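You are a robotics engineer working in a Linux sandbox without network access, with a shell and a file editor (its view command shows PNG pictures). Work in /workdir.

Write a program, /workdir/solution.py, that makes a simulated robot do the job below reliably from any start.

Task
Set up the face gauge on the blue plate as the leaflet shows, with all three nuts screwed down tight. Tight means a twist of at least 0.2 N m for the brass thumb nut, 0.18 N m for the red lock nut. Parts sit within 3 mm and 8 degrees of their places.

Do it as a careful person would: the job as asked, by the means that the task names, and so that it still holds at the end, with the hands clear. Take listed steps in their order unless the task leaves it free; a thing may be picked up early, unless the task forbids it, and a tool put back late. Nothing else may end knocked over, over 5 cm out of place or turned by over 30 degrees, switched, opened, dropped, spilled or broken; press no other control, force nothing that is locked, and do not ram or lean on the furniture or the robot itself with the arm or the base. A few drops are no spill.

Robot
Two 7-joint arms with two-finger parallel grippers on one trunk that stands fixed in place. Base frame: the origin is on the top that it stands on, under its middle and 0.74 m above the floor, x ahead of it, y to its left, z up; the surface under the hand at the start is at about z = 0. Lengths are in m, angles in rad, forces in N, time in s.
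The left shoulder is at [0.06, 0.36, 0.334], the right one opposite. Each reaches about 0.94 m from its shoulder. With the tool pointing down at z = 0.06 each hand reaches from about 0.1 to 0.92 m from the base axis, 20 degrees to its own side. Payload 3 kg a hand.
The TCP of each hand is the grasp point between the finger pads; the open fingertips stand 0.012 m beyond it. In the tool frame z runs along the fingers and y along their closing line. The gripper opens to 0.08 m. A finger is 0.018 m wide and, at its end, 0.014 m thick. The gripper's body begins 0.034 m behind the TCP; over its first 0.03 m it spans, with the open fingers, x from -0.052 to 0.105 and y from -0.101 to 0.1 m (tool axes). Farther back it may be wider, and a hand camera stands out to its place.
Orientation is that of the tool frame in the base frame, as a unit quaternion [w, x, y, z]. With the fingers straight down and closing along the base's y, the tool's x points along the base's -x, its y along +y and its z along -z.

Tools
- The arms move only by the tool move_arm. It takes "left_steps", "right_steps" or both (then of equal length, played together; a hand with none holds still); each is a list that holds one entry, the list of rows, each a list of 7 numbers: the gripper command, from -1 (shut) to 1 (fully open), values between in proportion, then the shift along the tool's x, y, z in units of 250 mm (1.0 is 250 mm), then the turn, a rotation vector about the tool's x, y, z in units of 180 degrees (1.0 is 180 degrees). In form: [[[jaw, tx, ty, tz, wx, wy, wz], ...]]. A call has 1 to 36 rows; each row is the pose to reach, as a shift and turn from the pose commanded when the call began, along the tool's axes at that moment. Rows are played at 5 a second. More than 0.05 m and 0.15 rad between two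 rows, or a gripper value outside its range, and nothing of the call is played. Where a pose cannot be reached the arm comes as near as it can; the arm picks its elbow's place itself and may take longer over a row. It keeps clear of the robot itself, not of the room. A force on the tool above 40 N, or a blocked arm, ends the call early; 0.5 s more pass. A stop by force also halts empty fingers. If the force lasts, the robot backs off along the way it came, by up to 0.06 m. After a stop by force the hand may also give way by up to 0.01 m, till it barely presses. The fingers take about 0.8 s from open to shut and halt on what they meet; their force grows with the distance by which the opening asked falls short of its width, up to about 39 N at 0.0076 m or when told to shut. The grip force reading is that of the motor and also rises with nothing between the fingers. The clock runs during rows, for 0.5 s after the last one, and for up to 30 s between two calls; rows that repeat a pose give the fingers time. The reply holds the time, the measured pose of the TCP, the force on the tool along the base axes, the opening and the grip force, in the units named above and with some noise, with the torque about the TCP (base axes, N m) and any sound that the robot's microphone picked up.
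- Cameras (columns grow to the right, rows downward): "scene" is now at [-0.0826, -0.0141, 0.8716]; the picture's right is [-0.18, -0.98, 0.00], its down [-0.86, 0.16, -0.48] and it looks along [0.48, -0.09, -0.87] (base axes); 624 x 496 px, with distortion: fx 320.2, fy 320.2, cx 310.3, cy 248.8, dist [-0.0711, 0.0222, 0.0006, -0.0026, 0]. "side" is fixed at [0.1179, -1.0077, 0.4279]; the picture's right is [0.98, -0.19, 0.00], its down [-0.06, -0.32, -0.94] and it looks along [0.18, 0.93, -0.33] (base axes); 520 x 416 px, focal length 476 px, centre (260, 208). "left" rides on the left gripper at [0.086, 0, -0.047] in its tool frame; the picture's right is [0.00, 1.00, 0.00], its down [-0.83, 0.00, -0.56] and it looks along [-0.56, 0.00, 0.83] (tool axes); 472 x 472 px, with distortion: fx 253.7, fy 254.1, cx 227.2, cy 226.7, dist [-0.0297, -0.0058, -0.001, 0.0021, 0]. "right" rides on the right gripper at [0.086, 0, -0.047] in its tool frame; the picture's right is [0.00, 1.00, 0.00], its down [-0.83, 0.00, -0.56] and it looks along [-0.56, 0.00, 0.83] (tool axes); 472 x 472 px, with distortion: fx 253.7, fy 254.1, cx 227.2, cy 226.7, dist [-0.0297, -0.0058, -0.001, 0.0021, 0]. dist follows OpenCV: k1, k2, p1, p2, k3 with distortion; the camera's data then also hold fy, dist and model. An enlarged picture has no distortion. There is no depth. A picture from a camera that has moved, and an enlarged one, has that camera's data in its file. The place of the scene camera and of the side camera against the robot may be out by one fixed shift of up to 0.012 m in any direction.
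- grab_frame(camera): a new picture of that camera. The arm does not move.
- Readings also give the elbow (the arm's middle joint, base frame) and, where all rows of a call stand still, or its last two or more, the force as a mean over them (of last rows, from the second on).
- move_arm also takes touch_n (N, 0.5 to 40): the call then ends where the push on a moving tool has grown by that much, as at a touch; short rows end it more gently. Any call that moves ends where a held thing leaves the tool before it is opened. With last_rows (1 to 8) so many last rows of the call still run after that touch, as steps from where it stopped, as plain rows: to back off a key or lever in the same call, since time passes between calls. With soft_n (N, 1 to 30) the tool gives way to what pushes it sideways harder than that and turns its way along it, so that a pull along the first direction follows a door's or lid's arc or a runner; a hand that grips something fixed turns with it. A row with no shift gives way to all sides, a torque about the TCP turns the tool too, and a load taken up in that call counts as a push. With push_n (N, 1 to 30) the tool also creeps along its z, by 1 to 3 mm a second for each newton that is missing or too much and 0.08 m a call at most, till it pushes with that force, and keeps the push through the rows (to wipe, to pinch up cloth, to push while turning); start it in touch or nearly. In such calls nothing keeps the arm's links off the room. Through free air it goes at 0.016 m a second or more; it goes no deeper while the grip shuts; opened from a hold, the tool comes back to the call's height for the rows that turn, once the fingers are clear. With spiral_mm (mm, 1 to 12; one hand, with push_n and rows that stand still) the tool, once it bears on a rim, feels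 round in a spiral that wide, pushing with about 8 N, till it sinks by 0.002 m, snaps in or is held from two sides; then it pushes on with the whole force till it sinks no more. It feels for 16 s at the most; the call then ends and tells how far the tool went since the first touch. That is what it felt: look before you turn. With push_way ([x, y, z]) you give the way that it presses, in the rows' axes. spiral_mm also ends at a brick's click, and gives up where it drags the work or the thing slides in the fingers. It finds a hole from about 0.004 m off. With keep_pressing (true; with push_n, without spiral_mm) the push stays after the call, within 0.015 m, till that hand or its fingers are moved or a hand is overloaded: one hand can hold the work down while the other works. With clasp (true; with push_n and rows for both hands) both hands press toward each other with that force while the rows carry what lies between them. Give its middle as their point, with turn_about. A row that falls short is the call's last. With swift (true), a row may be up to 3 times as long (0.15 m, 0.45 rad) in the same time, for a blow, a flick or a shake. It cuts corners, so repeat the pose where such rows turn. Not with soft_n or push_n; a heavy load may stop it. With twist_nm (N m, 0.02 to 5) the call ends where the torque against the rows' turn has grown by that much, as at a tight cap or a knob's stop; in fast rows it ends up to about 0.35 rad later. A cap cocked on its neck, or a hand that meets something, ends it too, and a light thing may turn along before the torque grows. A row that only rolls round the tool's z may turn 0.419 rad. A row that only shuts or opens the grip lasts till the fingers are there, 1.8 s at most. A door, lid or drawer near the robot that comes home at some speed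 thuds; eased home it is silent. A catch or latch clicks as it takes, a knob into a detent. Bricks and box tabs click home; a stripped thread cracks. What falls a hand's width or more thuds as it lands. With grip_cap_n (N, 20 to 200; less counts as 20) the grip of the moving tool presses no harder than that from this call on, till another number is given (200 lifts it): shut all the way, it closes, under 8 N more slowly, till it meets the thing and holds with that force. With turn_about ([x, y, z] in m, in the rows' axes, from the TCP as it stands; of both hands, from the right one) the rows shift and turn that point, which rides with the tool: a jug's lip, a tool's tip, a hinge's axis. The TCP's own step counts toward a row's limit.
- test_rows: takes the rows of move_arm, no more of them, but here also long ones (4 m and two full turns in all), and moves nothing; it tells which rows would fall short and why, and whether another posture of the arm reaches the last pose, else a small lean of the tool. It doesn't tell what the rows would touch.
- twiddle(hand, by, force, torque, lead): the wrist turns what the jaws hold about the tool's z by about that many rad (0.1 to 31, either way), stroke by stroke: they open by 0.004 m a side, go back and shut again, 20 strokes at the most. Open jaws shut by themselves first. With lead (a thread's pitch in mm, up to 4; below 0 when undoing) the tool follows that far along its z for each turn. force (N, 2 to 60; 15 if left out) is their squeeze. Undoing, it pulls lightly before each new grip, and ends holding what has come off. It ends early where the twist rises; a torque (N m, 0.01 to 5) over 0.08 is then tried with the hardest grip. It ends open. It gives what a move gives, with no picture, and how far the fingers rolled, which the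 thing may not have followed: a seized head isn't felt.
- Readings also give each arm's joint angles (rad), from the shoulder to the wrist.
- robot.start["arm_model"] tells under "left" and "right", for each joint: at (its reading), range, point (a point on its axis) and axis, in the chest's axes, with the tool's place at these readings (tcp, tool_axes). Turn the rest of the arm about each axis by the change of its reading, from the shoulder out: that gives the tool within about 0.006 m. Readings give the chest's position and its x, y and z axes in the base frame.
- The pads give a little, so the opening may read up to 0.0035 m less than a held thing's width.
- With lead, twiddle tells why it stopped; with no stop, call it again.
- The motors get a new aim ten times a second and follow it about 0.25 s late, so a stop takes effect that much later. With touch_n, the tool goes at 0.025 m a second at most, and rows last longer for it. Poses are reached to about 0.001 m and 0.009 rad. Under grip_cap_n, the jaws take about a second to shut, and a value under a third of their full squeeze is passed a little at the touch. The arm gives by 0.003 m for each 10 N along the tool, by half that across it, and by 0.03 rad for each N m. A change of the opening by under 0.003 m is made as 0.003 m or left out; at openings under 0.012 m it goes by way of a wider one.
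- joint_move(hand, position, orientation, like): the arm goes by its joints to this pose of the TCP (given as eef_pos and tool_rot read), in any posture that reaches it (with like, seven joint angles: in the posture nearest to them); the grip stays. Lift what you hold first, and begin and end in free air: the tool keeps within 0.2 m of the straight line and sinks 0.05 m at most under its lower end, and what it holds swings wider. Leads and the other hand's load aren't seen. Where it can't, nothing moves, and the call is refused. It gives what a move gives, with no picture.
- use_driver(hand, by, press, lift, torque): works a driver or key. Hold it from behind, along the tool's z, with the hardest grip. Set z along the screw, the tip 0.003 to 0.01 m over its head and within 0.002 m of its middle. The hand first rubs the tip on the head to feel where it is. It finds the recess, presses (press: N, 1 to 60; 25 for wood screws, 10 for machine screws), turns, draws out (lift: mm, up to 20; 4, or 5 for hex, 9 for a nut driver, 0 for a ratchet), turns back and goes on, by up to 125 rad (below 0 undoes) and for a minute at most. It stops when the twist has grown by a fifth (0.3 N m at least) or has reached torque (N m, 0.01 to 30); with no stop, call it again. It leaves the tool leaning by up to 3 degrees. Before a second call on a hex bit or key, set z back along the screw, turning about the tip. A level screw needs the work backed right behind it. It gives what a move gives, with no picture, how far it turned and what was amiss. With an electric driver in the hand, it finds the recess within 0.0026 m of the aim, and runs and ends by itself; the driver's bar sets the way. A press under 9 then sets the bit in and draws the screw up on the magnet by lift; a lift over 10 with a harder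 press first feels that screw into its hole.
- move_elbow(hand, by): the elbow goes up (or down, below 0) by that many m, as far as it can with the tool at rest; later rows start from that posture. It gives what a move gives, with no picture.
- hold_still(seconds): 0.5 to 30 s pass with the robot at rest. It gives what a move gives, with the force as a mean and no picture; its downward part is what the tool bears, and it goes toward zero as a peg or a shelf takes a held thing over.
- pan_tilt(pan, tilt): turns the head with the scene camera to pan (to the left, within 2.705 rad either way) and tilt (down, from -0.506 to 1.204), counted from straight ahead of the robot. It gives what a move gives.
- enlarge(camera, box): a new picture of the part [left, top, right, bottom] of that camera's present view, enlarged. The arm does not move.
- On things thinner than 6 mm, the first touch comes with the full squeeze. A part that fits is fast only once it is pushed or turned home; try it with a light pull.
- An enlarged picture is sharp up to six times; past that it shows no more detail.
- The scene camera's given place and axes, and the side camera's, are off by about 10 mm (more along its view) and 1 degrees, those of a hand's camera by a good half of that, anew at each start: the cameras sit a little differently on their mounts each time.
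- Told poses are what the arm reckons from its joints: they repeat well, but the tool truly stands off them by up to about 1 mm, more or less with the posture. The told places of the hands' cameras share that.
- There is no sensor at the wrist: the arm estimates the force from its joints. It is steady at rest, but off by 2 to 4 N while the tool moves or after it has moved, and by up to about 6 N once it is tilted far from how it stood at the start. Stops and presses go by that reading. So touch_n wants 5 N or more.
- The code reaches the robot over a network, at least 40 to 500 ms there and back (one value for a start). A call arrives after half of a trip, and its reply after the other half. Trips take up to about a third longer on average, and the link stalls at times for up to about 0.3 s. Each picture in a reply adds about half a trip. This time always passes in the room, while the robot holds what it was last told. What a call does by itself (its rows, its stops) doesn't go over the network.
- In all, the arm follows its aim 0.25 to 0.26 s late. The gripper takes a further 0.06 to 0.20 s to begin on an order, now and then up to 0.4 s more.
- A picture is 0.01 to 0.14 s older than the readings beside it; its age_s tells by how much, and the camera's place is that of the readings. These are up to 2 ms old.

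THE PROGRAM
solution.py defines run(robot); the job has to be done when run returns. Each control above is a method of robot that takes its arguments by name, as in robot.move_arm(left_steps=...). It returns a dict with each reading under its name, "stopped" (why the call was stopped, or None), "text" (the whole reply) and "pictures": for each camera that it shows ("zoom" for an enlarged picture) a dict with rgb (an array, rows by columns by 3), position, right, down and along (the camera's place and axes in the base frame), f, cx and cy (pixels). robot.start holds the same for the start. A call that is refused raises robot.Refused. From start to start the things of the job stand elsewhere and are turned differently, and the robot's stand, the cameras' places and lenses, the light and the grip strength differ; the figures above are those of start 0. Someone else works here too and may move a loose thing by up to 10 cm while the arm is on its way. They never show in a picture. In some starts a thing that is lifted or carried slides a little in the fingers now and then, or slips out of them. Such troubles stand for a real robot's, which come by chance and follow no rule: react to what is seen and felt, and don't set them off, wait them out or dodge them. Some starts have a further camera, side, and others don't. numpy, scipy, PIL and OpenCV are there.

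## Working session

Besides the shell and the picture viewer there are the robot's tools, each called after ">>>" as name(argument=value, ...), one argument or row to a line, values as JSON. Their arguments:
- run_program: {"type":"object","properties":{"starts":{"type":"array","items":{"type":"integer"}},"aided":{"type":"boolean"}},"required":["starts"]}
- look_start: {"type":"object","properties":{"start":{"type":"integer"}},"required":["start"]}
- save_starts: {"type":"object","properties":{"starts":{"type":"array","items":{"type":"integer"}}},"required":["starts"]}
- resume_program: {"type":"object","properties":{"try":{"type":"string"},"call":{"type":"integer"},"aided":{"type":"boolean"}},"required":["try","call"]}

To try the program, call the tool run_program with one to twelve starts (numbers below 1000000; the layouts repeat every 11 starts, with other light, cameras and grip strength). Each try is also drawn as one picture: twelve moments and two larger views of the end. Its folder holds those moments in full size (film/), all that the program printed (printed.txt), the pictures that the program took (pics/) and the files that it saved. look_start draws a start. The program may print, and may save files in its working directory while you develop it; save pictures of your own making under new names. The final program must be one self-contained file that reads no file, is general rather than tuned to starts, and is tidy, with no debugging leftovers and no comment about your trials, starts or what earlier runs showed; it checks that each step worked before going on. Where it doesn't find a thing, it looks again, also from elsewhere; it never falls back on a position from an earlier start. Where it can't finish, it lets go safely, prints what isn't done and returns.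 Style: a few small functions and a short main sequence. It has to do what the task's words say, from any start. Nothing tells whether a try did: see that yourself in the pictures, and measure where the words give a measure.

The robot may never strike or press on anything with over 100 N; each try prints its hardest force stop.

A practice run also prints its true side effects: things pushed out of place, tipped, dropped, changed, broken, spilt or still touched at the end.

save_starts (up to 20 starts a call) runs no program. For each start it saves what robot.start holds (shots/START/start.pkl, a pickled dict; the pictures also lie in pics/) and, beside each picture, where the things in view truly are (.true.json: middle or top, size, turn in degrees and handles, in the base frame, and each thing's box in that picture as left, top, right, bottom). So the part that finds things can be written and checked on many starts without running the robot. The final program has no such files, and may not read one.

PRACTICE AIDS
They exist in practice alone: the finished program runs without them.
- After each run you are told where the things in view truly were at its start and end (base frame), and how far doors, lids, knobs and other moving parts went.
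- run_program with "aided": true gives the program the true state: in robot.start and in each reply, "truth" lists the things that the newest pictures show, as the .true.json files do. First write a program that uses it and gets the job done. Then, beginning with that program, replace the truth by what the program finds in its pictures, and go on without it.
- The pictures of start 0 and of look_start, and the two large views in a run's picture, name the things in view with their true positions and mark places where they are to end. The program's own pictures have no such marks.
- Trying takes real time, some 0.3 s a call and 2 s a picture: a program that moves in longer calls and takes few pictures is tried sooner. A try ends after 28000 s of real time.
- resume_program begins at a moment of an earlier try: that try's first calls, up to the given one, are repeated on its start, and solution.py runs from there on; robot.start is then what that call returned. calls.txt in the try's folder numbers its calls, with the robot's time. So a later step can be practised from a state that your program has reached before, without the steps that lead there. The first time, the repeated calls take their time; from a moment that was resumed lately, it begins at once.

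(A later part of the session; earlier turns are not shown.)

```bash
cd /workdir && ls -la . src dev runs && wc -l src/*.py
```

```text
.:
total 144
drwxr-xr-x  9 agent agent  4096 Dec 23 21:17 .
drwxr-xr-x 22 root  root   4096 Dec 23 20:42 ..
-rw-r--r--  1 agent agent   433 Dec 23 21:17 build.py
drwxr-xr-x  2 agent agent  4096 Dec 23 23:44 dev
drwxr-xr-x  2 agent agent  4096 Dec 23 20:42 pics
drwxr-xr-x 22 agent agent  4096 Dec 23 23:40 runs
drwxr-xr-x 19 agent agent  4096 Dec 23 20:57 shots
-rw-r--r--  1 agent agent 99003 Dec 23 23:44 solution.py
drwxr-xr-x  2 agent agent  4096 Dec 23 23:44 src
drwxr-xr-x  3 agent agent  4096 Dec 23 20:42 start0
drwxr-xr-x  2 agent agent  4096 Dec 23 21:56 view

dev:
total 212
drwxr-xr-x 2 agent agent  4096 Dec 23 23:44 .
drwxr-xr-x 9 agent agent  4096 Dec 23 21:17 ..
-rw-r--r-- 1 agent agent   146 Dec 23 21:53 all11.sh
-rw-r--r-- 1 agent agent  2662 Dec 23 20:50 base0.py
-rw-r--r-- 1 agent agent   619 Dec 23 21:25 cal8.pkl
-rw-r--r-- 1 agent agent  4080 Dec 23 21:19 collect.py
-rw-r--r-- 1 agent agent  1928 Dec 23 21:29 collect2.py
-rw-r--r-- 1 agent agent  1647 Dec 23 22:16 exp1.py
-rw-r--r-- 1 agent agent  1171 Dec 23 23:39 exp2.py
-rw-r--r-- 1 agent agent   429 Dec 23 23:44 exp3.py
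-rw-r--r-- 1 agent agent  2024 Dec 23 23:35 harness.py
-rw-r--r-- 1 agent agent  3132 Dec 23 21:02 kin0.py
-rw-r--r-- 1 agent agent 32447 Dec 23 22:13 layouts.pkl
-rw-r--r-- 1 agent agent   896 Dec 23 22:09 mklayouts.py
-rw-r--r-- 1 agent agent   498 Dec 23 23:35 mkstate.py
-rw-r--r-- 1 agent agent  3848 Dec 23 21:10 plate_fit.pkl
-rw-r--r-- 1 agent agent  7588 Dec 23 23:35 state.py
-rw-r--r-- 1 agent agent  2411 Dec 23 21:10 t1.py
-rw-r--r-- 1 agent agent   460 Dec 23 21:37 t10.py
-rw-r--r-- 1 agent agent  2399 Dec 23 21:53 t11.py
-rw-r--r-- 1 agent agent   261 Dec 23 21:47 t12.py
-rw-r--r-- 1 agent agent  1011 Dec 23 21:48 t13.py
-rw-r--r-- 1 agent agent  1338 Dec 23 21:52 t14.py
-rw-r--r-- 1 agent agent   192 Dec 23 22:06 t15.py
-rw-r--r-- 1 agent agent  1675 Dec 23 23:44 t16.py
-rw-r--r-- 1 agent agent   386 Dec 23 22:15 t17.py
-rw-r--r-- 1 agent agent   622 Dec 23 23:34 t18.py
-rw-r--r-- 1 agent agent   592 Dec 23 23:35 t19.py
-rw-r--r-- 1 agent agent  1427 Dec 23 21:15 t2.py
-rw-r--r-- 1 agent agent   625 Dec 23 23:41 t20.py
-rw-r--r-- 1 agent agent  1106 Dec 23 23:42 t21.py
-rw-r--r-- 1 agent agent   195 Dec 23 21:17 t3.py
-rw-r--r-- 1 agent agent   480 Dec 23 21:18 t4.py
-rw-r--r-- 1 agent agent   229 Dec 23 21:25 t5.py
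-rw-r--r-- 1 agent agent   747 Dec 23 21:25 t6.py
-rw-r--r-- 1 agent agent  2924 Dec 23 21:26 t7.py
-rw-r--r-- 1 agent agent  3511 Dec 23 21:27 t8.py
-rw-r--r-- 1 agent agent   295 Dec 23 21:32 t9.py
-rw-r--r-- 1 agent agent  3328 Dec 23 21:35 tools.py
-rw-r--r-- 1 agent agent   830 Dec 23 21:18 truth.py
-rw-r--r-- 1 agent agent 20257 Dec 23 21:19 truth_data.py

runs:
total 88
drwxr-xr-x 22 agent agent 4096 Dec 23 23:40 .
drwxr-xr-x  9 agent agent 4096 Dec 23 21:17 ..
drwxr-xr-x  4 agent agent 4096 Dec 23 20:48 002_start0
drwxr-xr-x  4 agent agent 4096 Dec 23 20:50 003_start0
drwxr-xr-x  4 agent agent 4096 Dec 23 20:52 004_start0
drwxr-xr-x  4 agent agent 4096 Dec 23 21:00 006_start0
drwxr-xr-x  4 agent agent 4096 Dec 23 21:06 007_start1
drwxr-xr-x  5 agent agent 4096 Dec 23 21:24 008_start1
drwxr-xr-x  5 agent agent 4096 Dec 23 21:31 009_start110
drwxr-xr-x  5 agent agent 4096 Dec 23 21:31 009_start111
drwxr-xr-x  5 agent agent 4096 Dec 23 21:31 009_start112
drwxr-xr-x  5 agent agent 4096 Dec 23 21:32 009_start113
drwxr-xr-x  5 agent agent 4096 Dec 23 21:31 009_start114
drwxr-xr-x  5 agent agent 4096 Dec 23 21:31 009_start115
drwxr-xr-x  5 agent agent 4096 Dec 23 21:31 009_start116
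drwxr-xr-x  5 agent agent 4096 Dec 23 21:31 009_start117
drwxr-xr-x  5 agent agent 4096 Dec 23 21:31 009_start118
drwxr-xr-x  5 agent agent 4096 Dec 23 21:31 009_start119
drwxr-xr-x  5 agent agent 4096 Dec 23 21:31 009_start120
drwxr-xr-x  4 agent agent 4096 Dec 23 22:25 010_start10
drwxr-xr-x  4 agent agent 4096 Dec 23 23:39 011_start10
drwxr-xr-x  4 agent agent 4096 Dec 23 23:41 012_start10

src:
total 136
drwxr-xr-x 2 agent agent  4096 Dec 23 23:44 .
drwxr-xr-x 9 agent agent  4096 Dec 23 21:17 ..
-rw-r--r-- 1 agent agent  2574 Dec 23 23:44 00_head.py
-rw-r--r-- 1 agent agent  1079 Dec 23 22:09 05_debug.py
-rw-r--r-- 1 agent agent  4652 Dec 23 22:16 10_shapes.py
-rw-r--r-- 1 agent agent  4545 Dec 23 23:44 20_models.py
-rw-r--r-- 1 agent agent  2431 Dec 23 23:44 25_kinds.py
-rw-r--r-- 1 agent agent  8764 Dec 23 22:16 30_vision.py
-rw-r--r-- 1 agent agent 11308 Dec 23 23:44 35_finding.py
-rw-r--r-- 1 agent agent 11752 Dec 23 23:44 40_arms.py
-rw-r--r-- 1 agent agent  6568 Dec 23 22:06 50_world.py
-rw-r--r-- 1 agent agent 12675 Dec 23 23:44 55_grips.py
-rw-r--r-- 1 agent agent  9418 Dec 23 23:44 60_bench.py
-rw-r--r-- 1 agent agent  3552 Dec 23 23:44 65_seats.py
-rw-r--r-- 1 agent agent 13098 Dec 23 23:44 70_handling.py
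-rw-r--r-- 1 agent agent  4134 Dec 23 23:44 80_job.py
  100 src/00_head.py
   12 src/05_debug.py
  100 src/10_shapes.py
   59 src/20_models.py
   48 src/25_kinds.py
  178 src/30_vision.py
  193 src/35_finding.py
  232 src/40_arms.py
  134 src/50_world.py
  229 src/55_grips.py
  188 src/60_bench.py
   69 src/65_seats.py
  268 src/70_handling.py
   95 src/80_job.py
 1905 total
```

```bash
cd /workdir && cat src/00_head.py src/05_debug.py src/10_shapes.py src/20_models.py src/25_kinds.py
```

```text
"""Builds the face gauge on the blue plate, part by part in the order of the leaflet.

Every thing has a small solid model. The models are matched to the edges in the pictures, which gives
the poses of the things and the true mounts of the cameras. Grips and arm postures are chosen against
a point cloud of what was seen, and each step is checked by eye and by touch before the next begins.
"""
import collections
import copy
import functools
import itertools
import math

import cv2
import numpy as np
from scipy.optimize import least_squares
from scipy.sparse.csgraph import dijkstra
from scipy.spatial import ConvexHull, cKDTree
from scipy.spatial.transform import Rotation

MM = 0.001
DEG = math.pi / 180
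X, Y, Z = np.eye(3)


class Trouble(Exception):
    """A step that did not work out."""


class Lost(Trouble):
    """A thing that is no longer where it was thought to be."""

    def __init__(self, thing, near, message):
        super().__init__(message)
        self.thing, self.near = thing, np.array(near)


# ---------------------------------------------------------------- poses

def pose(position=(0, 0, 0), rotation=None):
    T = np.eye(4)
    T[:3, 3] = position
    if rotation is not None:
        T[:3, :3] = rotation
    return T


def shift(x=0.0, y=0.0, z=0.0):
    return pose((x, y, z))


def turn(vector):
    return pose(rotation=cv2.Rodrigues(np.asarray(vector, float))[0])


def rotvec(T):
    return Rotation.from_matrix(T[:3, :3]).as_rotvec()


def inverse(T):
    return pose(-T[:3, :3].T @ T[:3, 3], T[:3, :3].T)


def apply(T, points):
    return np.asarray(points) @ T[:3, :3].T + T[:3, 3]


def unit(v):
    return v / np.maximum(np.linalg.norm(v, axis=-1, keepdims=True), 1e-12)


def nudge(T, step):
    """T shifted by step[:3] and turned about its own origin by step[3:], both in the outer axes."""
    return pose(T[:3, 3] + step[:3], turn(step[3:])[:3, :3] @ T[:3, :3])


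def change(A, B):
    """The step for which nudge(A, step) is B."""
    return np.r_[B[:3, 3] - A[:3, 3], rotvec(B @ inverse(A))]


def gap(A, B):
    """Distance and angle between two poses."""
    step = change(A, B)
    return np.linalg.norm(step[:3]), np.linalg.norm(step[3:])


def angle(a, b):
    return math.acos(np.clip(unit(a) @ unit(b), -1, 1))


def swing(a, b):
    """The least turn that takes direction a to direction b."""
    axis = np.cross(a, b)
    if np.linalg.norm(axis) < 1e-9:
        axis = np.cross(a, X if abs(a[0]) < 0.9 else Y)
    return turn(unit(axis) * angle(a, b))


def heading(T):
    return math.atan2(T[1, 0], T[0, 0])


import pickle, time, os  # DEBUG
T0, RECORD = time.time(), []  # DEBUG
def log(*a):  # DEBUG
    if "OFFLINE" in globals(): return print(*[np.round(x, 4).tolist() if isinstance(x, (np.ndarray, float, np.floating)) else x for x in a]) if OFFLINE else None  # DEBUG
    with open("log.txt", "a") as f: print(f"[{time.time() - T0:4.0f}|{time.process_time():3.0f}]", *[np.round(x, 4).tolist() if isinstance(x, (np.ndarray, float, np.floating)) else x for x in a], file=f)  # DEBUG
def record(view):  # DEBUG
    RECORD.append(1); view.number = len(RECORD)  # DEBUG
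    if "OFFLINE" not in globals(): pickle.dump(dict(camera=view.camera, png=cv2.imencode(".png", view.rgb)[1], f=view.f, centre=view.centre, told=view.told, pose=view.pose, tool=getattr(view, "tool", None), width=getattr(view, "width", None)), open(f"view_{view.number:03d}.pkl", "wb"))  # DEBUG
def describe(grip):  # DEBUG
    return f"tcp {(grip.tool[:3, 3] / MM).round(1).tolist()} z {grip.tool[:3, 2].round(2).tolist()} x {grip.tool[:3, 0].round(1).tolist()} w {grip.width / MM:.0f} c {grip.cost:.1f}"  # DEBUG


# ---------------------------------------------------------------- solid models

def block(x, y, z):
    """Corners of a box, from its three ranges in mm."""
    return np.array(list(itertools.product(x, y, z))) * MM


def circle(radius, z, at=(0, 0), sides=32):
    a = np.arange(sides) * 2 * math.pi / sides
    return np.c_[at[0] + radius * np.cos(a), at[1] + radius * np.sin(a), np.full(sides, z)] * MM


def square(half, z, at=(0, 0)):
    return np.array([(at[0] + i * half, at[1] + j * half, z) for i, j in ((1, 1), (-1, 1), (-1, -1), (1, -1))]) * MM


def lathe(*profile, at=(0, 0), sides=32):
    """Corners of a round solid, from (radius, z) pairs in mm."""
    return np.vstack([circle(radius, z, at, sides) for radius, z in profile])


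def along(a, b, step):
    count = max(1, round(np.linalg.norm(b - a) / step))
    return a + np.outer((np.arange(count) + 0.5) / count, b - a)


class Shape:
    """A union of convex solids, with the rims of holes drawn on it as (corners, outward normal)."""

    def __init__(self, solids, rims=(), step=1.5 * MM, spacing=3 * MM):
        self.solids, self.corners = solids, np.vstack(solids)
        self.middle = (self.corners.min(0) + self.corners.max(0)) / 2
        self.radius = np.linalg.norm(self.corners - self.middle, axis=1).max()
        self.planes, edges, skin = [], [], []
        for corners in solids:
            hull = ConvexHull(corners)
            self.planes.append(np.unique(hull.equations.round(6), axis=0))
            edges += self._hull_edges(hull)
            skin += [self._face_points(corners[face], spacing / 2) for face in hull.simplices]
        for loop, normal in rims:
            edges += [(a, b, normal, normal, True) for a, b in zip(loop, np.roll(loop, 1, 0))]
        rows = [np.r_[p, unit(b - a), n1, n2, sharp] for a, b, n1, n2, sharp in edges for p in along(a, b, step)]
        self.points, self.tangents, self.side1, self.side2, sharp = np.split(np.array(rows), [3, 6, 9, 12], axis=1)
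        self.sharp = sharp[:, 0] > 0
        self.cloud = np.vstack([thin_out(self.corners, spacing / 3), thin_out(np.vstack([self.points[self.sharp]] + skin), spacing)])

    @staticmethod
    def _hull_edges(hull):
        edges = []
        for i, j in np.ndindex(hull.neighbors.shape):
            other = hull.neighbors[i, j]
            n1, n2 = hull.equations[i, :3], hull.equations[other, :3]
            if other > i and n1 @ n2 < 0.9999:
                a, b = hull.points[np.delete(hull.simplices[i], j)]
                edges.append((a, b, n1, n2, n1 @ n2 < 0.92))
        return edges

    @staticmethod
    def _face_points(triangle, spacing):
        count = int(np.linalg.norm(triangle - np.roll(triangle, 1, 0), axis=1).max() / spacing) + 1
        i, j = np.triu_indices(count + 1)
        return np.c_[i, j - i, count - j] / count @ triangle

    def distance(self, points):
        """About how far the points are from the shape; below zero inside it."""
        return np.min([(points @ planes[:, :3].T + planes[:, 3]).max(1) for planes in self.planes], 0)

    def blocks(self, points, eye):
        """Which of the points this shape hides from the eye (all in the shape's frame)."""
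        hidden = np.zeros(len(points), bool)
        rays = unit(eye - points)
        for planes in self.planes:
            rate = rays @ planes[:, :3].T + 1e-12
            reach = -(points @ planes[:, :3].T + planes[:, 3] + 0.15 * MM) / rate
            enter = np.where(rate < 0, reach, 0).max(1, initial=0)
            hidden |= enter < np.where(rate > 0, reach, np.inf).min(1)
        return hidden

    def outline(self, eye):
        """Indices of the edge points that show from the eye."""
        rays = eye - self.points
        faces1, faces2 = (rays * self.side1).sum(1) > 0, (rays * self.side2).sum(1) > 0
        index = np.flatnonzero((faces1 != faces2) | (faces1 & self.sharp))
        return index[~self.blocks(self.points[index], eye)]


def thin_out(points, spacing):
    """The highest of the points in each cell of a grid."""
    points = points[np.argsort(-points[:, 2], kind="stable")]
    cells = np.floor(points / spacing + 0.5).astype(np.int64) + 2 ** 19
    return points[np.unique(cells @ [2 ** 40, 2 ** 20, 1], return_index=True)[1]]


def clearance(shape, T, others):
    """About how near a shape at T comes to any of the (shape, pose) pairs; below zero if they overlap."""
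    gaps = [other.distance(apply(inverse(place) @ T, shape.cloud)).min() for other, place in others
            if np.linalg.norm(apply(T, shape.middle) - apply(place, other.middle)) < shape.radius + other.radius + 0.03]
    return min(gaps, default=0.03)


# The plate's frame is on its top face at the centre hole, x toward the square socket.
BUTTON_HOLES = [(19.5 * math.cos(a), 19.5 * math.sin(a)) for a in (0, 120 * DEG, -120 * DEG)]
STUDS, PINS, SOCKET = [(0, 50), (0, -50)], [(0, 70), (0, -70)], (77, 0)
PLATE_TOP = 22 * MM
PLATE = Shape([block((-44.85, 99.75), (-94.7, 94.7), (-21.8, 0))]
              + [lathe((4, 0), (4, 49.9), (2.7, 51.4), at=at, sides=16) for at in STUDS]
              + [lathe((2.95, 0), (2.95, 38.8), (1.9, 40), at=at, sides=16) for at in PINS]
              + [lathe((4.9, 0), (4.9, 4), at=at, sides=8) for at in itertools.product((-35.9, 90.8), (-85.7, 85.7))],
              [(circle(6.06, 0), Z), (square(6.12, 0, SOCKET), Z)] + [(circle(4.07, 0, at), Z) for at in BUTTON_HOLES],
              spacing=4 * MM)

# The parts stand in their frames as they do on the plate; z = 0 is the face that they rest on there.
BUTTON = Shape([lathe((2.7, -12), (3.95, -10.75), (3.95, 0)), lathe((6.03, 0), (6.03, 11.2), (5.2, 12))], step=MM, spacing=2 * MM)
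PILOT = Shape([lathe((3.9, -15.4), (5.9, -13.4), (5.9, 0)), lathe((12.23, 0), (12.23, 31.4), (9.8, 33.9))])
RING = Shape([lathe((25.3, 0), (26.05, 0.75), (26.05, 14.5), (25.3, 15.25), sides=48)],
             [(circle(13.5, 15.25), Z), (circle(13.5, 0), -Z)])
SLEEVE = Shape([lathe((9.02, 0), (9.02, 27.4))], [(circle(5.38, 27.4), Z), (circle(5.38, 0), -Z)], step=MM)
CLAMP = Shape([np.vstack([block((-28.8, 14.3), (-10.85, 10.85), (0, 11)), block((30.9,), (-5.95, 5.95), (0, 4.35))])],
              [(circle(radius, z, at), side) for radius, at in ((4.44, (0, 0)), (3.41, (-20, 0)))
               for z, side in ((11, Z), (0, -Z))])
BRASS_NUT, RED_NUT = (Shape([lathe((collar, 0), (collar, 3.75)), lathe((knurl, 3.75), (knurl, 14.2), (knurl - 0.85, 15.05))],
                            [(circle(bore, 15.05), Z), (circle(bore, 0), -Z)])
                      for collar, knurl, bore in ((9.1, 13.1, 4.34), (8.7, 12.6, 3.35)))
COLUMN = Shape([np.vstack([square(4.5, -17), square(5.95, -15.5), square(5.95, 0)]), block((-9.8, 9.8), (-9.8, 9.8), (0, 58.2)),
                np.vstack([square(5.95, 58.2), square(5.95, 69.9), square(4.4, 71.5)]),
                lathe((2.85, 71.5), (2.85, 83.4), (1.9, 84.4), sides=16)])
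DIAL_HEAD = np.array([-57.4, 0, 40.85]) * MM
DIAL = Shape([block((-67, 13.9), (-11.7, 11.7), (0, 13.9)), lathe((20.7, -7.85), (20.7, 7.9))[:, [2, 0, 1]] + DIAL_HEAD,
              lathe((3.95, -14.1), (3.95, 20.2), at=(-57.4, 0), sides=16), lathe((1.85, -30.2), (1.85, -14.1), at=(-57.4, 0), sides=16)],
             [(square(6.75, 0), -Z), (square(6.75, 13.9), Z), (circle(18.6, -7.85)[:, [2, 0, 1]] + DIAL_HEAD, -X)])

# Things that only stand about; z = 0 is the table.
RACK = Shape([block((-49.8, 49.8), (-84.8, 84.8), (0, 22))],
             [(circle(4.07, 22, (-24.9, y)), Z) for y in (-20, 20, 59.7)] + [(circle(6.06, 22, (25, 44.9)), Z)], step=3 * MM)
STAND = Shape([block((-49.7, 49.7), (-34.6, 34.6), (0, 7.8)), block((-24.8, 36.8), (-7, 7), (7.8, 42.4)),
               block((21, 30), (-4.5, 4.5), (42.4, 50))], step=3 * MM)
LEAFLET = Shape([np.vstack([block((0, 193), (-210, 210), (0,)), block((0,), (-210, 210), (3,)), block((134, 140), (-210, 210), (265,))])],
                step=5 * MM, spacing=6 * MM)

# The robot's mast and the foot of an arm, in the base frame and in the arm's own.
MAST = Shape([lathe((50, 0), (50, 49)), lathe((48, 49), (35, 88)), block((-115, 74), (-26.5, 26.5), (87, 107)),
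              np.vstack([circle(16, 107), circle(18, 720, (-120, 0))])], step=0.005, spacing=0.005)
FOOT = Shape([np.vstack([circle(75, 0), circle(62, 140), block((-155, -20), (-100, 100), (0, 15)),
                         block((-125, -60), (-60, 60), (15, 125))])], step=0.02, spacing=0.01)


def hand_boxes(opening):
    """The boxes (low and high corner, tool frame) that make up a hand; the first two are the pads."""
    half = opening / MM / 2
    fingers = [((-9, half, -7), (9, half + 14.5, 12)), ((-10, half + 7, -20), (10, half + 24, -7)),
               ((-10.5, half + 10, -34), (10.5, half + 27, -20))]
    pairs = [box for low, high in fingers
             for box in ((low, high), ((low[0], -high[1], low[2]), (high[0], -low[1], high[2])))]
    body = [((-21, -101, -55), (21, 101, -34)), ((-30, -103, -105), (30, 103, -55)),
            ((-48, -48, -150), (48, 48, -100)), ((-32, -100, -140), (32, 100, -100)),
            ((-52, -30, -80), (-25, 30, -40)), ((74, -13, -75), (106, 13, -38)), ((25, -6, -100), (80, 6, -58))]
    return np.array(pairs + body) * MM


class Kind:
    """A kind of thing: its model, its paint, how many turns about z leave it the same, and which of its
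    directions may point up: when it rests firmly, and when it is propped or poised."""

    def __init__(self, name, shape, paint, order, rests, others=()):
        self.name, self.shape, self.paint, self.order = name, shape, paint, order
        self.rests, self.ups = (list(unit(np.array(ups, float))) for ups in (rests, [*rests, *others]))

    def spot(self, T):
        """A point in the thick of its paint, as seen from above."""
        if self.shape is DIAL:
            return apply(T, DIAL_HEAD)
        middle, top = apply(T, self.shape.middle), apply(T, self.shape.corners)[:, 2].max()
        return np.r_[middle[:2], top - MM if self.paint == "silver" else (middle[2] + top) / 2]

    def lying(self, up, yaw, level=0.0):
        """Its pose over the origin when it rests on that level with that side up."""
        return shift(z=level - (self.shape.corners @ up).min()) @ turn(yaw * Z) @ swing(up, Z)

    def nearest(self, T, like):
        """Of the poses that are the same as T for this kind, the one that is turned most like the other."""
        R = (inverse(T) @ like)[:2, :2]
        spin, step = math.atan2(R[1, 0] - R[0, 1], R[0, 0] + R[1, 1]), 2 * math.pi / self.order
        return T @ turn((spin if self.order == ROUND else round(spin / step) * step) * Z)

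    def yaws(self, up):
        if self.order == ROUND and abs(up[2]) > 0.99:
            return [0.0]
        return np.linspace(0, 2 * math.pi, max(16, round(self.shape.radius * 900)), endpoint=False)


ROUND = 24
KINDS = {kind.name: kind for kind in (
    Kind("rack", RACK, "grey", 1, [Z]),
    Kind("stand", STAND, "grey", 1, [Z]),
    Kind("dial", DIAL, "black", 1, [(0, 4.43, 1), (0, -4.43, 1), (-0.42, 0, 1)], [(-0.12, 0, 1), X, (-0.66, 0, -1)]),
    Kind("column", COLUMN, "silver", 4, [X], [Z]),
    Kind("ring", RING, "mirror", ROUND, [Z], [X]),
    Kind("clamp", CLAMP, "black", 1, [Z, -Z, Y, -Y]),
    Kind("pilot", PILOT, "black", ROUND, [Z, X, -Z], [(1.2, 0, 1)]),
    Kind("red nut", RED_NUT, "red", ROUND, [Z, -Z], [X]),
    Kind("brass nut", BRASS_NUT, "brass", ROUND, [Z, -Z], [X]),
    Kind("sleeve", SLEEVE, "silver", ROUND, [Z, X]),
    Kind("button", BUTTON, "silver", ROUND, [Z, X, -Z]))}
COUNTS = {"clamp": 2, "brass nut": 2, "sleeve": 2, "button": 3}
IN_RACK = shift(24.9 * MM, -14.7 * MM, 22 * MM)
```

```bash
cd /workdir && cat src/30_vision.py src/35_finding.py
```

```text
# ---------------------------------------------------------------- pictures and edge matching

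class View:
    """One undistorted picture with the pose of its camera."""

    def __init__(self, camera, picture, mount):
        self.camera, self.rgb = camera, np.asarray(picture["rgb"])
        self.f, self.centre = picture["f"], np.array([picture["cx"], picture["cy"]])
        axes = Rotation.from_matrix(np.c_[picture["right"], picture["down"], picture["along"]]).as_matrix()
        self.told = pose(picture["position"], axes)
        self.pose = self.told @ mount
        self.size = np.array(self.rgb.shape[1::-1])
        self.covers = []

    def slopes(self):
        """Gradients of the three colours over their local level: across the columns, then down the rows."""
        sharp, level = (cv2.GaussianBlur(self.rgb.astype(np.float32), (0, 0), blur) for blur in (0.9, 6))
        return [cv2.Sobel(sharp, -1, *order, scale=1 / 8) / (level + 25) for order in ((1, 0), (0, 1))]

    def reduced(self, factor):
        """The same picture with fewer pixels."""
        small = copy.copy(self)
        if factor < 0.9:
            vars(small).pop("slopes", None)
            small.rgb = cv2.resize(self.rgb, None, fx=factor, fy=factor, interpolation=cv2.INTER_AREA)
            small.f, small.centre = self.f * factor, (self.centre + 0.5) * factor - 0.5
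            small.size = np.array(small.rgb.shape[1::-1])
        return small

    def within(self, frame):
        """The same picture, with its poses given in that frame."""
        local = copy.copy(self)
        local.pose, local.covers = inverse(frame) @ self.pose, [(shape, inverse(frame) @ T) for shape, T in self.covers]
        return local

    def project(self, points):
        local = apply(inverse(self.pose), points)
        return self.centre + self.f * local[..., :2] / np.maximum(local[..., 2:], 1e-3)

    def rays(self, pixels):
        flat = (np.asarray(pixels, float) - self.centre) / self.f
        return unit(np.concatenate([flat, np.ones_like(flat[..., :1])], -1) @ self.pose[:3, :3].T)

    def on_level(self, pixels, z):
        rays = self.rays(pixels)
        return self.pose[:3, 3] + rays * (z - self.pose[2, 3]) / rays[..., 2:]

    def scale(self, point):
        """Pixels per metre at a point."""
        return self.f / max(1e-3, (point - self.pose[:3, 3]) @ self.pose[:3, 2])

    def inside(self, pixels, border=2):
        return ((pixels > border) & (pixels < self.size - 1 - border)).all(-1)

    def edges(self, shape, T, covers=()):
        """The model's edges that show: points in space, pixels and unit normals in the picture."""
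        index = shape.outline(apply(inverse(T), self.pose[:3, 3]))
        points = apply(T, shape.points[index])
        pixels = self.project(points)
        run = self.project(points + 0.1 * MM * shape.tangents[index] @ T[:3, :3].T) - pixels
        keep = self.inside(pixels) & (np.linalg.norm(run, axis=1) > 0.02 * MM * self.scale(T[:3, 3]))
        keep[keep] = unhidden(points[keep], self.pose[:3, 3], [*self.covers, *covers])
        return points[keep], pixels[keep], unit(run[keep] @ [[0, 1], [-1, 0]])

    def contrast(self, pixels, normals):
        """Strength of an edge with these normals at these pixels (rows: normals, columns: samples)."""
        u, v = np.moveaxis(pixels.astype(np.float32), -1, 0)
        gx, gy = (cv2.remap(slope, u, v, cv2.INTER_LINEAR) for slope in self.slopes)
        nx, ny = normals[:, None, None, 0], normals[:, None, None, 1]
        across, aside = np.linalg.norm(gx * nx + gy * ny, axis=-1), np.linalg.norm(gy * nx - gx * ny, axis=-1)
        return np.maximum(across - aside, 0)

    def match(self, shape, T, reach, covers=()):
        """For each model edge point, the picture's edge within reach pixels of it.

        Gives the points, the picture normals, the offsets along them and the weights."""
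        points, pixels, normals = self.edges(shape, T, covers)
        if len(points) < 4:
            return points[:0], normals[:0], np.zeros(0), np.zeros(0)
        steps = np.arange(-math.ceil(reach) - 1, math.ceil(reach) + 1.01, 0.5 if reach < 4 else 1.0)
        power = self.contrast(pixels[:, None] + steps[:, None] * normals[:, None], normals)
        before, here, after = power[:, :-2], power[:, 1:-1], power[:, 2:]
        merit = saturate(here) * ((here >= before) & (here > after)) * np.exp(-(steps[1:-1] / reach) ** 2)
        row, best = np.arange(len(points)), merit.argmax(1)
        bend = (before - 2 * here + after)[row, best]
        offset = steps[1 + best] + (steps[1] - steps[0]) * np.clip((after - before)[row, best] / (-2 * bend + 1e-9), -0.5, 0.5)
        return points, normals, offset, saturate(here[row, best]) * (merit[row, best] > 0)

    def sensitivity(self, points, normals, origin):
        """Pixels moved along the normals for a nudge of the points about origin."""
        local = apply(inverse(self.pose), points)
        depth = local[:, 2:]
        push = np.c_[normals, -(normals * local[:, :2]).sum(1, keepdims=True) / depth] * self.f / depth
        push = push @ self.pose[:3, :3].T
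        return np.c_[push, np.cross(points - origin, push)]


def unhidden(points, eye, covers):
    """Which points none of the (shape, pose) pairs hides from the eye."""
    clear, rays = np.ones(len(points), bool), unit(points - eye)
    for shape, T in covers:
        near = np.flatnonzero(np.linalg.norm(np.cross(apply(T, shape.middle) - eye, rays), axis=1) < shape.radius)
        if len(near):
            back = inverse(T)
            clear[near] &= ~shape.blocks(apply(back, points[near]), apply(back, eye))
    return clear


def saturate(power):
    return power ** 2 / (power ** 2 + 0.025 ** 2)


FREE = np.array([0.02, 0.02, 0.02, 0.3, 0.3, 0.3])


def fit(views, shape, T, slack=FREE, reaches=(10, 7, 5, 4, 3, 2, 2), covers=()):
    """The pose near T at which the model's edges lie on those of the pictures.

    slack tells how far each of the six parts of a nudge may be expected to go."""
    start = T
    for reach in reaches:
        stiffness = np.diag(1 / np.square(slack))
        normal, pull = stiffness.copy(), stiffness @ change(T, start)
        for view in views:
            points, normals, offsets, weights = view.match(shape, T, reach, covers)
            rows = view.sensitivity(points, normals, T[:3, 3])
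            weights = weights / (1 + (offsets / (0.5 * reach)) ** 2) / (2 * reach)
            normal += rows.T @ (rows * weights[:, None])
            pull += rows.T @ (offsets * weights)
        T = nudge(T, np.linalg.solve(normal, pull))
    return T


def support(views, shape, T, covers=(), reach=2.0):
    """The share of the model's edges that the pictures bear out."""
    found = [weights * np.exp(-(offsets / reach) ** 2)
             for _, _, offsets, weights in (view.match(shape, T, reach, covers) for view in views)]
    found = np.concatenate(found)
    return found.sum() / (len(found) + 5)


UPRIGHT = np.array([0.02, 0.02, 0.0003, 0.002, 0.002, 0.3])
PLATE_MARKS = np.array([(x, y, 0) for x in (-0.04, 0.09) for y in (-0.08, 0.08)])


def sight_plate(view, guess):
    """The plate's pose as one picture has it, from a guess that may be out by centimetres."""
    tries = []
    for dx, dy in itertools.product((0, -0.008, 0.008), repeat=2):
        T = fit([view], PLATE, shift(dx, dy) @ guess, UPRIGHT + 0.005, (14, 12, 10, 7, 5))
        T = fit([view], PLATE, T, reaches=(5, 4, 3, 2, 2))
        tries.append((support([view], PLATE, T), T))
        if tries[-1][0] > 0.55:
            break
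    return max(tries, key=lambda entry: entry[0])


def solve_mounts(sightings, plate):
    """The plate's pose and the cameras' mounts that best agree with (view, plate pose seen) pairs."""
    cameras = sorted({view.camera for view, _ in sightings})
    seen = [apply(inverse(view.pose) @ T, PLATE_MARKS) for view, T in sightings]

    def unpack(x):
        return nudge(plate, x[:6]), {name: nudge(np.eye(4), step) for name, step in zip(cameras, x[6:].reshape(-1, 6))}

    def errors(x):
        T, mounts = unpack(x)
        misses = [apply(view.told @ mounts[view.camera], marks) - apply(T, PLATE_MARKS)
                  for (view, _), marks in zip(sightings, seen)]
        priors = x[6:].reshape(-1, 6) / [0.005, 0.005, 0.005, 0.01, 0.01, 0.01]
        return np.r_[np.ravel(misses) / (0.5 * MM), priors.ravel(), (T[2, 3] - PLATE_TOP) / (0.3 * MM), T[:2, 2] / 0.001]

    result = least_squares(errors, np.zeros(6 + 6 * len(cameras)), x_scale=0.01, loss="soft_l1")
    log("mounts", (result.x[6:].reshape(-1, 6) / [MM, MM, MM, DEG, DEG, DEG]).round(2), "rms", result.fun[:12 * len(seen)].std() * 0.5)  # DEBUG
    return unpack(result.x)


# ---------------------------------------------------------------- finding things

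BENCH = np.array([(-0.09, -0.45, 0), (0.2, -0.58, 0), (0.66, -0.58, 0), (0.66, 0.58, 0), (0.2, 0.58, 0), (-0.09, 0.45, 0)])
RESTING = np.array([0.02, 0.02, 0.0001, 0.001, 0.001, 0.3])
LEANING = np.array([0.02, 0.02, 0.003, 0.2, 0.2, 0.3])
BINS = 8


def ramp(value, zero, one):
    return np.clip((value - zero) / (one - zero), 0, 1)


def paints(rgb):
    """For each paint, how far each pixel has it; colours are judged against the table's."""
    red, green, blue = np.moveaxis(np.log(cv2.GaussianBlur(rgb.astype(np.float32), (0, 0), 1.0) + 8), -1, 0)
    warmth, light = red - blue, (red + green + blue) / 3
    table = (warmth > 0.08) & (warmth < 0.7) & (light > 3.7)
    if table.mean() < 0.02:
        table[:] = True
    warmth, light = warmth - np.median(warmth[table]), light - np.median(light[table])
    table = (table & (np.abs(warmth) < 0.1)).astype(np.float32)
    light = light - cv2.blur(light * table, (121, 121)) / (cv2.blur(table, (121, 121)) + 0.1)
    cool = ramp(warmth, -0.07, -0.16)
    plain = cool * ramp(warmth, -0.8, -0.6)
    return {"blue": ramp(warmth, -0.7, -0.9), "red": ramp(red - green, 0.6, 0.9), "cool": cool,
            "brass": ramp(warmth, 0.3, 0.5) * ramp(red - green, 0.7, 0.5),
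            "silver": np.maximum(plain * ramp(light, -0.55, -0.25), ramp(light, 0.08, 0.22) * ramp(warmth, 0.2, 0.05)),
            "grey": plain * ramp(light, -0.2, -0.4), "black": ramp(light, -0.6, -1.1) * ramp(warmth, 0.05, -0.1) * ramp(warmth, -1, -0.7)}


def on_bench(point):
    return cv2.pointPolygonTest(BENCH[:, :2].astype(np.float32), point[:2].tolist(), False) >= 0


def fill(mask, pixels, value):
    cv2.fillConvexPoly(mask, cv2.convexHull(np.clip(pixels, -1e4, 1e4).round().astype(np.int32)), value)


class Finder:
    """Searches one picture for things by their paint and outline, leaving out what is already accounted for."""

    def __init__(self, view, known=(), balls=()):
        scale = view.scale(view.on_level(view.size / 2, 0.02))
        self.sharp, self.view = view.reduced(4500 / scale), view.reduced(1400 / scale)
        view = self.view
        self.paints, self.known = paints(view.rgb), []
        self.open = np.zeros(view.rgb.shape[:2], np.uint8)
        ahead = (BENCH - view.pose[:3, 3]) @ view.pose[:3, 2] > 0.02
        fill(self.open, view.project(BENCH) if ahead.all() else box_corners([np.array([(0, 0), view.size])])[0], 1)
        self.open[:3] = self.open[-3:] = self.open[:, :3] = self.open[:, -3:] = 0
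        for centre, radius in balls:
            if (centre - view.pose[:3, 3]) @ view.pose[:3, 2] > radius:
                cv2.circle(self.open, view.project(centre).round().astype(int), int(1.2 * radius * view.scale(centre)), 0, -1)
        self.strength = np.zeros((BINS, *self.open.shape), np.float32)
        gx, gy = view.slopes
        for i, a in enumerate(np.arange(BINS) * math.pi / BINS):
            c, s = math.cos(a), math.sin(a)
            across, aside = (np.sqrt(np.square(slope).sum(-1)) for slope in (gx * c + gy * s, gy * c - gx * s))
            self.strength[i] = cv2.dilate(saturate(np.maximum(across - aside, 0)), np.ones((3, 3))) * self.open
        self.paints["mirror"] = np.square(self.strength.max(0))
        for shape, T in known:
            self.account_for(shape, T)

    def account_for(self, shape, T):
        """Takes a thing's edges out of the search, and its face too unless other things may lie on it."""
        taken = np.zeros_like(self.open)
        for corners in shape.solids[shape in (PLATE, RACK):]:
            corners = apply(T, corners)
            if ((corners - self.view.pose[:3, 3]) @ self.view.pose[:3, 2]).min() > 0.01:
                fill(taken, self.view.project(corners), 1)
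        self.open &= 1 - cv2.dilate(taken, np.ones((5, 5)))
        for pixel in self.view.edges(shape, T, self.known)[1].round().astype(int):
            cv2.circle(taken, pixel, 3, 1, -1)
        self.strength[:, taken > 0] *= 0.2
        self.known.append((shape, T))

    def spots(self, kind, count):
        """The pixels at which a kind's paint stands out most."""
        size = 1300 * {"dial": 0.007, "rack": 0.045, "ring": 0.014}.get(kind.name, 0.3 * kind.shape.radius)
        paint = self.paints[kind.paint] * self.open
        thickness = cv2.GaussianBlur(paint, (0, 0), size) - cv2.blur(paint, (int(7 * size),) * 2)
        found = []
        while len(found) < count and thickness.max() > 0.05:
            found.append(np.array(cv2.minMaxLoc(thickness)[3]))
            cv2.circle(thickness, found[-1], int(2.5 * size), 0, -1)
        return found

    def scores(self, shape, T, offsets, covers=()):
        """How well the model's outline lies on edges, for each offset in pixels."""
        _, pixels, normals = self.view.edges(shape, T, covers)
        stride = len(pixels) // 150 + 1
        pixels, normals = pixels[::stride], normals[::stride]
        bins = np.round(np.arctan2(normals[:, 1], normals[:, 0]) * BINS / math.pi).astype(int) % BINS
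        u, v = np.moveaxis(np.clip(pixels.round().astype(int) + offsets[:, None], 0, self.view.size - 1), -1, 0)
        return self.strength[bins, v, u].sum(1) / (len(pixels) + 12)

    def levels(self, spot):
        """The heights that a thing seen at this pixel may rest on."""
        point = self.view.on_level(spot, PLATE_TOP)
        raised = any(shape in (PLATE, RACK) and shape.blocks(apply(inverse(T), [point - MM * Z]), Z)[0] for shape, T in self.known)
        return (0.0, PLATE_TOP) if raised else (0.0,)

    def candidates(self, kind, spot):
        """Scored poses of a thing of this kind whose paint shows at that pixel."""
        rough = []
        for level, (rank, up) in itertools.product(self.levels(spot), enumerate(kind.ups)):
            yaws = kind.yaws(up)
            reach = 2 * int(2.5 + (130 if kind.paint == "grey" else 80 if len(yaws) > 1 else 240) * kind.shape.radius)
            offsets = np.array(list(itertools.product(range(-reach, reach + 1, 2), repeat=2)))
            for yaw in yaws:
                T = kind.lying(up, yaw, level)
                point = kind.spot(T)
                scores = self.scores(kind.shape, shift(*self.view.on_level(spot, point[2]) - point) @ T, offsets)
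                T = shift(*self.view.on_level(spot + offsets[scores.argmax()], point[2]) - point) @ T
                rough.append((scores.max(), (level, rank), T))
        rough.sort(key=lambda entry: -entry[0])
        firsts = {side: i for i, (_, side, _) in reversed(list(enumerate(rough)))}
        return [option for i in {*firsts.values(), 1, 2} if i < len(rough) and rough[i][0] > max(0.3, 0.7 * rough[0][0])
                for option in self.polished(kind, rough[i][2], 0.05 * sum(np.sign(rough[i][1])))]

    def polished(self, kind, T, doubt):
        """Scored poses close to T: at rest on its level, and leaning if there is something to lean on."""
        options = [(self.fitted(kind.shape, T, RESTING), doubt)]
        if clearance(kind.shape, options[0][0], self.known) < 5 * MM:
            options.append((self.fitted(kind.shape, options[0][0], LEANING), 0.08))
        return [(self.score(kind, T) - doubt, T) for T, doubt in options if clearance(kind.shape, T, self.known) > -4 * MM]

    def fitted(self, shape, T, slack):
        T = fit([self.view], shape, T, slack, (5, 4, 3, 3, 2, 2), self.known)
        return fit([self.sharp], shape, T, slack, (4, 3, 2, 2), self.known) if self.sharp.f > self.view.f else T

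    def score(self, kind, T):
        """How well a thing at T agrees with edges not yet accounted for, with the very edges, and with the paint."""
        fresh = self.scores(kind.shape, T, np.zeros((1, 2), int), self.known)[0]
        return (fresh + support([self.sharp], kind.shape, T, self.known, 1.5)) / 2 - 0.3 * self.spill(kind, T)

    def spill(self, kind, T):
        """The share of a thing's paint, in and round its outline, that lies outside of it."""
        outlines = [self.view.project(apply(T, corners)) for corners in kind.shape.solids]
        low = np.clip(np.vstack(outlines).min(0).astype(int) - 10, 0, self.view.size - 1)
        high = np.clip(np.vstack(outlines).max(0).astype(int) + 10, low + 1, self.view.size)
        window = np.s_[low[1]:high[1], low[0]:high[0]]
        paint = self.paints[kind.paint][window] * self.open[window]
        mask = np.zeros(paint.shape, np.uint8)
        for outline in outlines:
            fill(mask, outline - low, 1)
        inner, outer = ((paint * cv2.dilate(mask, np.ones((size, size)))).sum() for size in (3, 15))
        return 1 - inner / (outer + 1)

    def find(self, kind, count, least):
        """Up to so many things of a kind, as (score, pose)."""
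        spots = self.spots(kind, count + (2 if kind.paint == "grey" else 8))
        options = [option for spot in spots for option in self.candidates(kind, spot) if on_bench(option[1][:3, 3])]
        found = []
        for score, T in sorted(options, key=lambda entry: -entry[0]):
            if score > least and len(found) < count and clearance(kind.shape, T, self.known) > -4 * MM and self.score(kind, T) > least:
                found.append((score, T))
                self.account_for(kind.shape, T)
                log("found", kind.name, score, apply(T, kind.shape.middle), "up", T[2, :3].round(2))  # DEBUG
        return found


def find_plate(view):
    """The plate's pose from its blue top and its holes, or None."""
    count, labels, stats, _ = cv2.connectedComponentsWithStats((paints(view.rgb)["blue"] > 0.5).astype(np.uint8))
    if count < 2:
        return None
    points = view.on_level(np.argwhere(labels == 1 + stats[1:, cv2.CC_STAT_AREA].argmax())[::7, ::-1], PLATE_TOP)
    middle, _, yaw = cv2.minAreaRect(points[:, :2].astype(np.float32))
    guesses = [shift(*middle, PLATE_TOP) @ turn((yaw + 90 * i) * DEG * Z) @ shift(x=-PLATE.middle[0]) for i in range(4)]
    score, T = max((sight_plate(view, guess) for guess in guesses), key=lambda entry: entry[0])
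    log("plate", score, T[:3, 3])  # DEBUG
    return T if score > 0.4 else None


def find_leaflet(view):
    """The leaflet's pose: where its pale face best stands out from the table."""
    pale = cv2.blur(paints(view.rgb)["cool"], (9, 9))
    edge = np.linspace(-0.2, 0.2, 21)
    inner = np.array([(0.005, y, 0.01) for y in edge] + [(0.5 * z, y, z) for y in (-0.2, 0.2) for z in (0.02, 0.04, 0.06, 0.08)])
    outer = np.array([(-0.012, y, 0) for y in edge] + [(0.5 * z, y, z) for y in (-0.225, 0.225) for z in (0.02, 0.04, 0.06, 0.08)])
    places = np.array(list(itertools.product(np.arange(0.35, 0.66, 0.006), np.arange(-0.4, 0.4, 0.01), [0])))
    best = []
    for yaw in np.arange(-30, 31, 1.5) * DEG:
        pixels = view.project(places[:, None] + apply(turn(yaw * Z), np.vstack([inner, outer]))).astype(np.float32)
        seen = cv2.remap(pale, pixels[..., 0], pixels[..., 1], cv2.INTER_NEAREST)
        scores = seen[:, :len(inner)].mean(1) - seen[:, len(inner):].mean(1)
        best.append((scores.max(), shift(*places[scores.argmax()]) @ turn(yaw * Z)))
    score, T = max(best, key=lambda entry: entry[0])
    log("leaflet", score, T[:3, 3], heading(T) / DEG)  # DEBUG
    return fit([view], LEAFLET, T, RESTING) if score > 0.3 else None
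```

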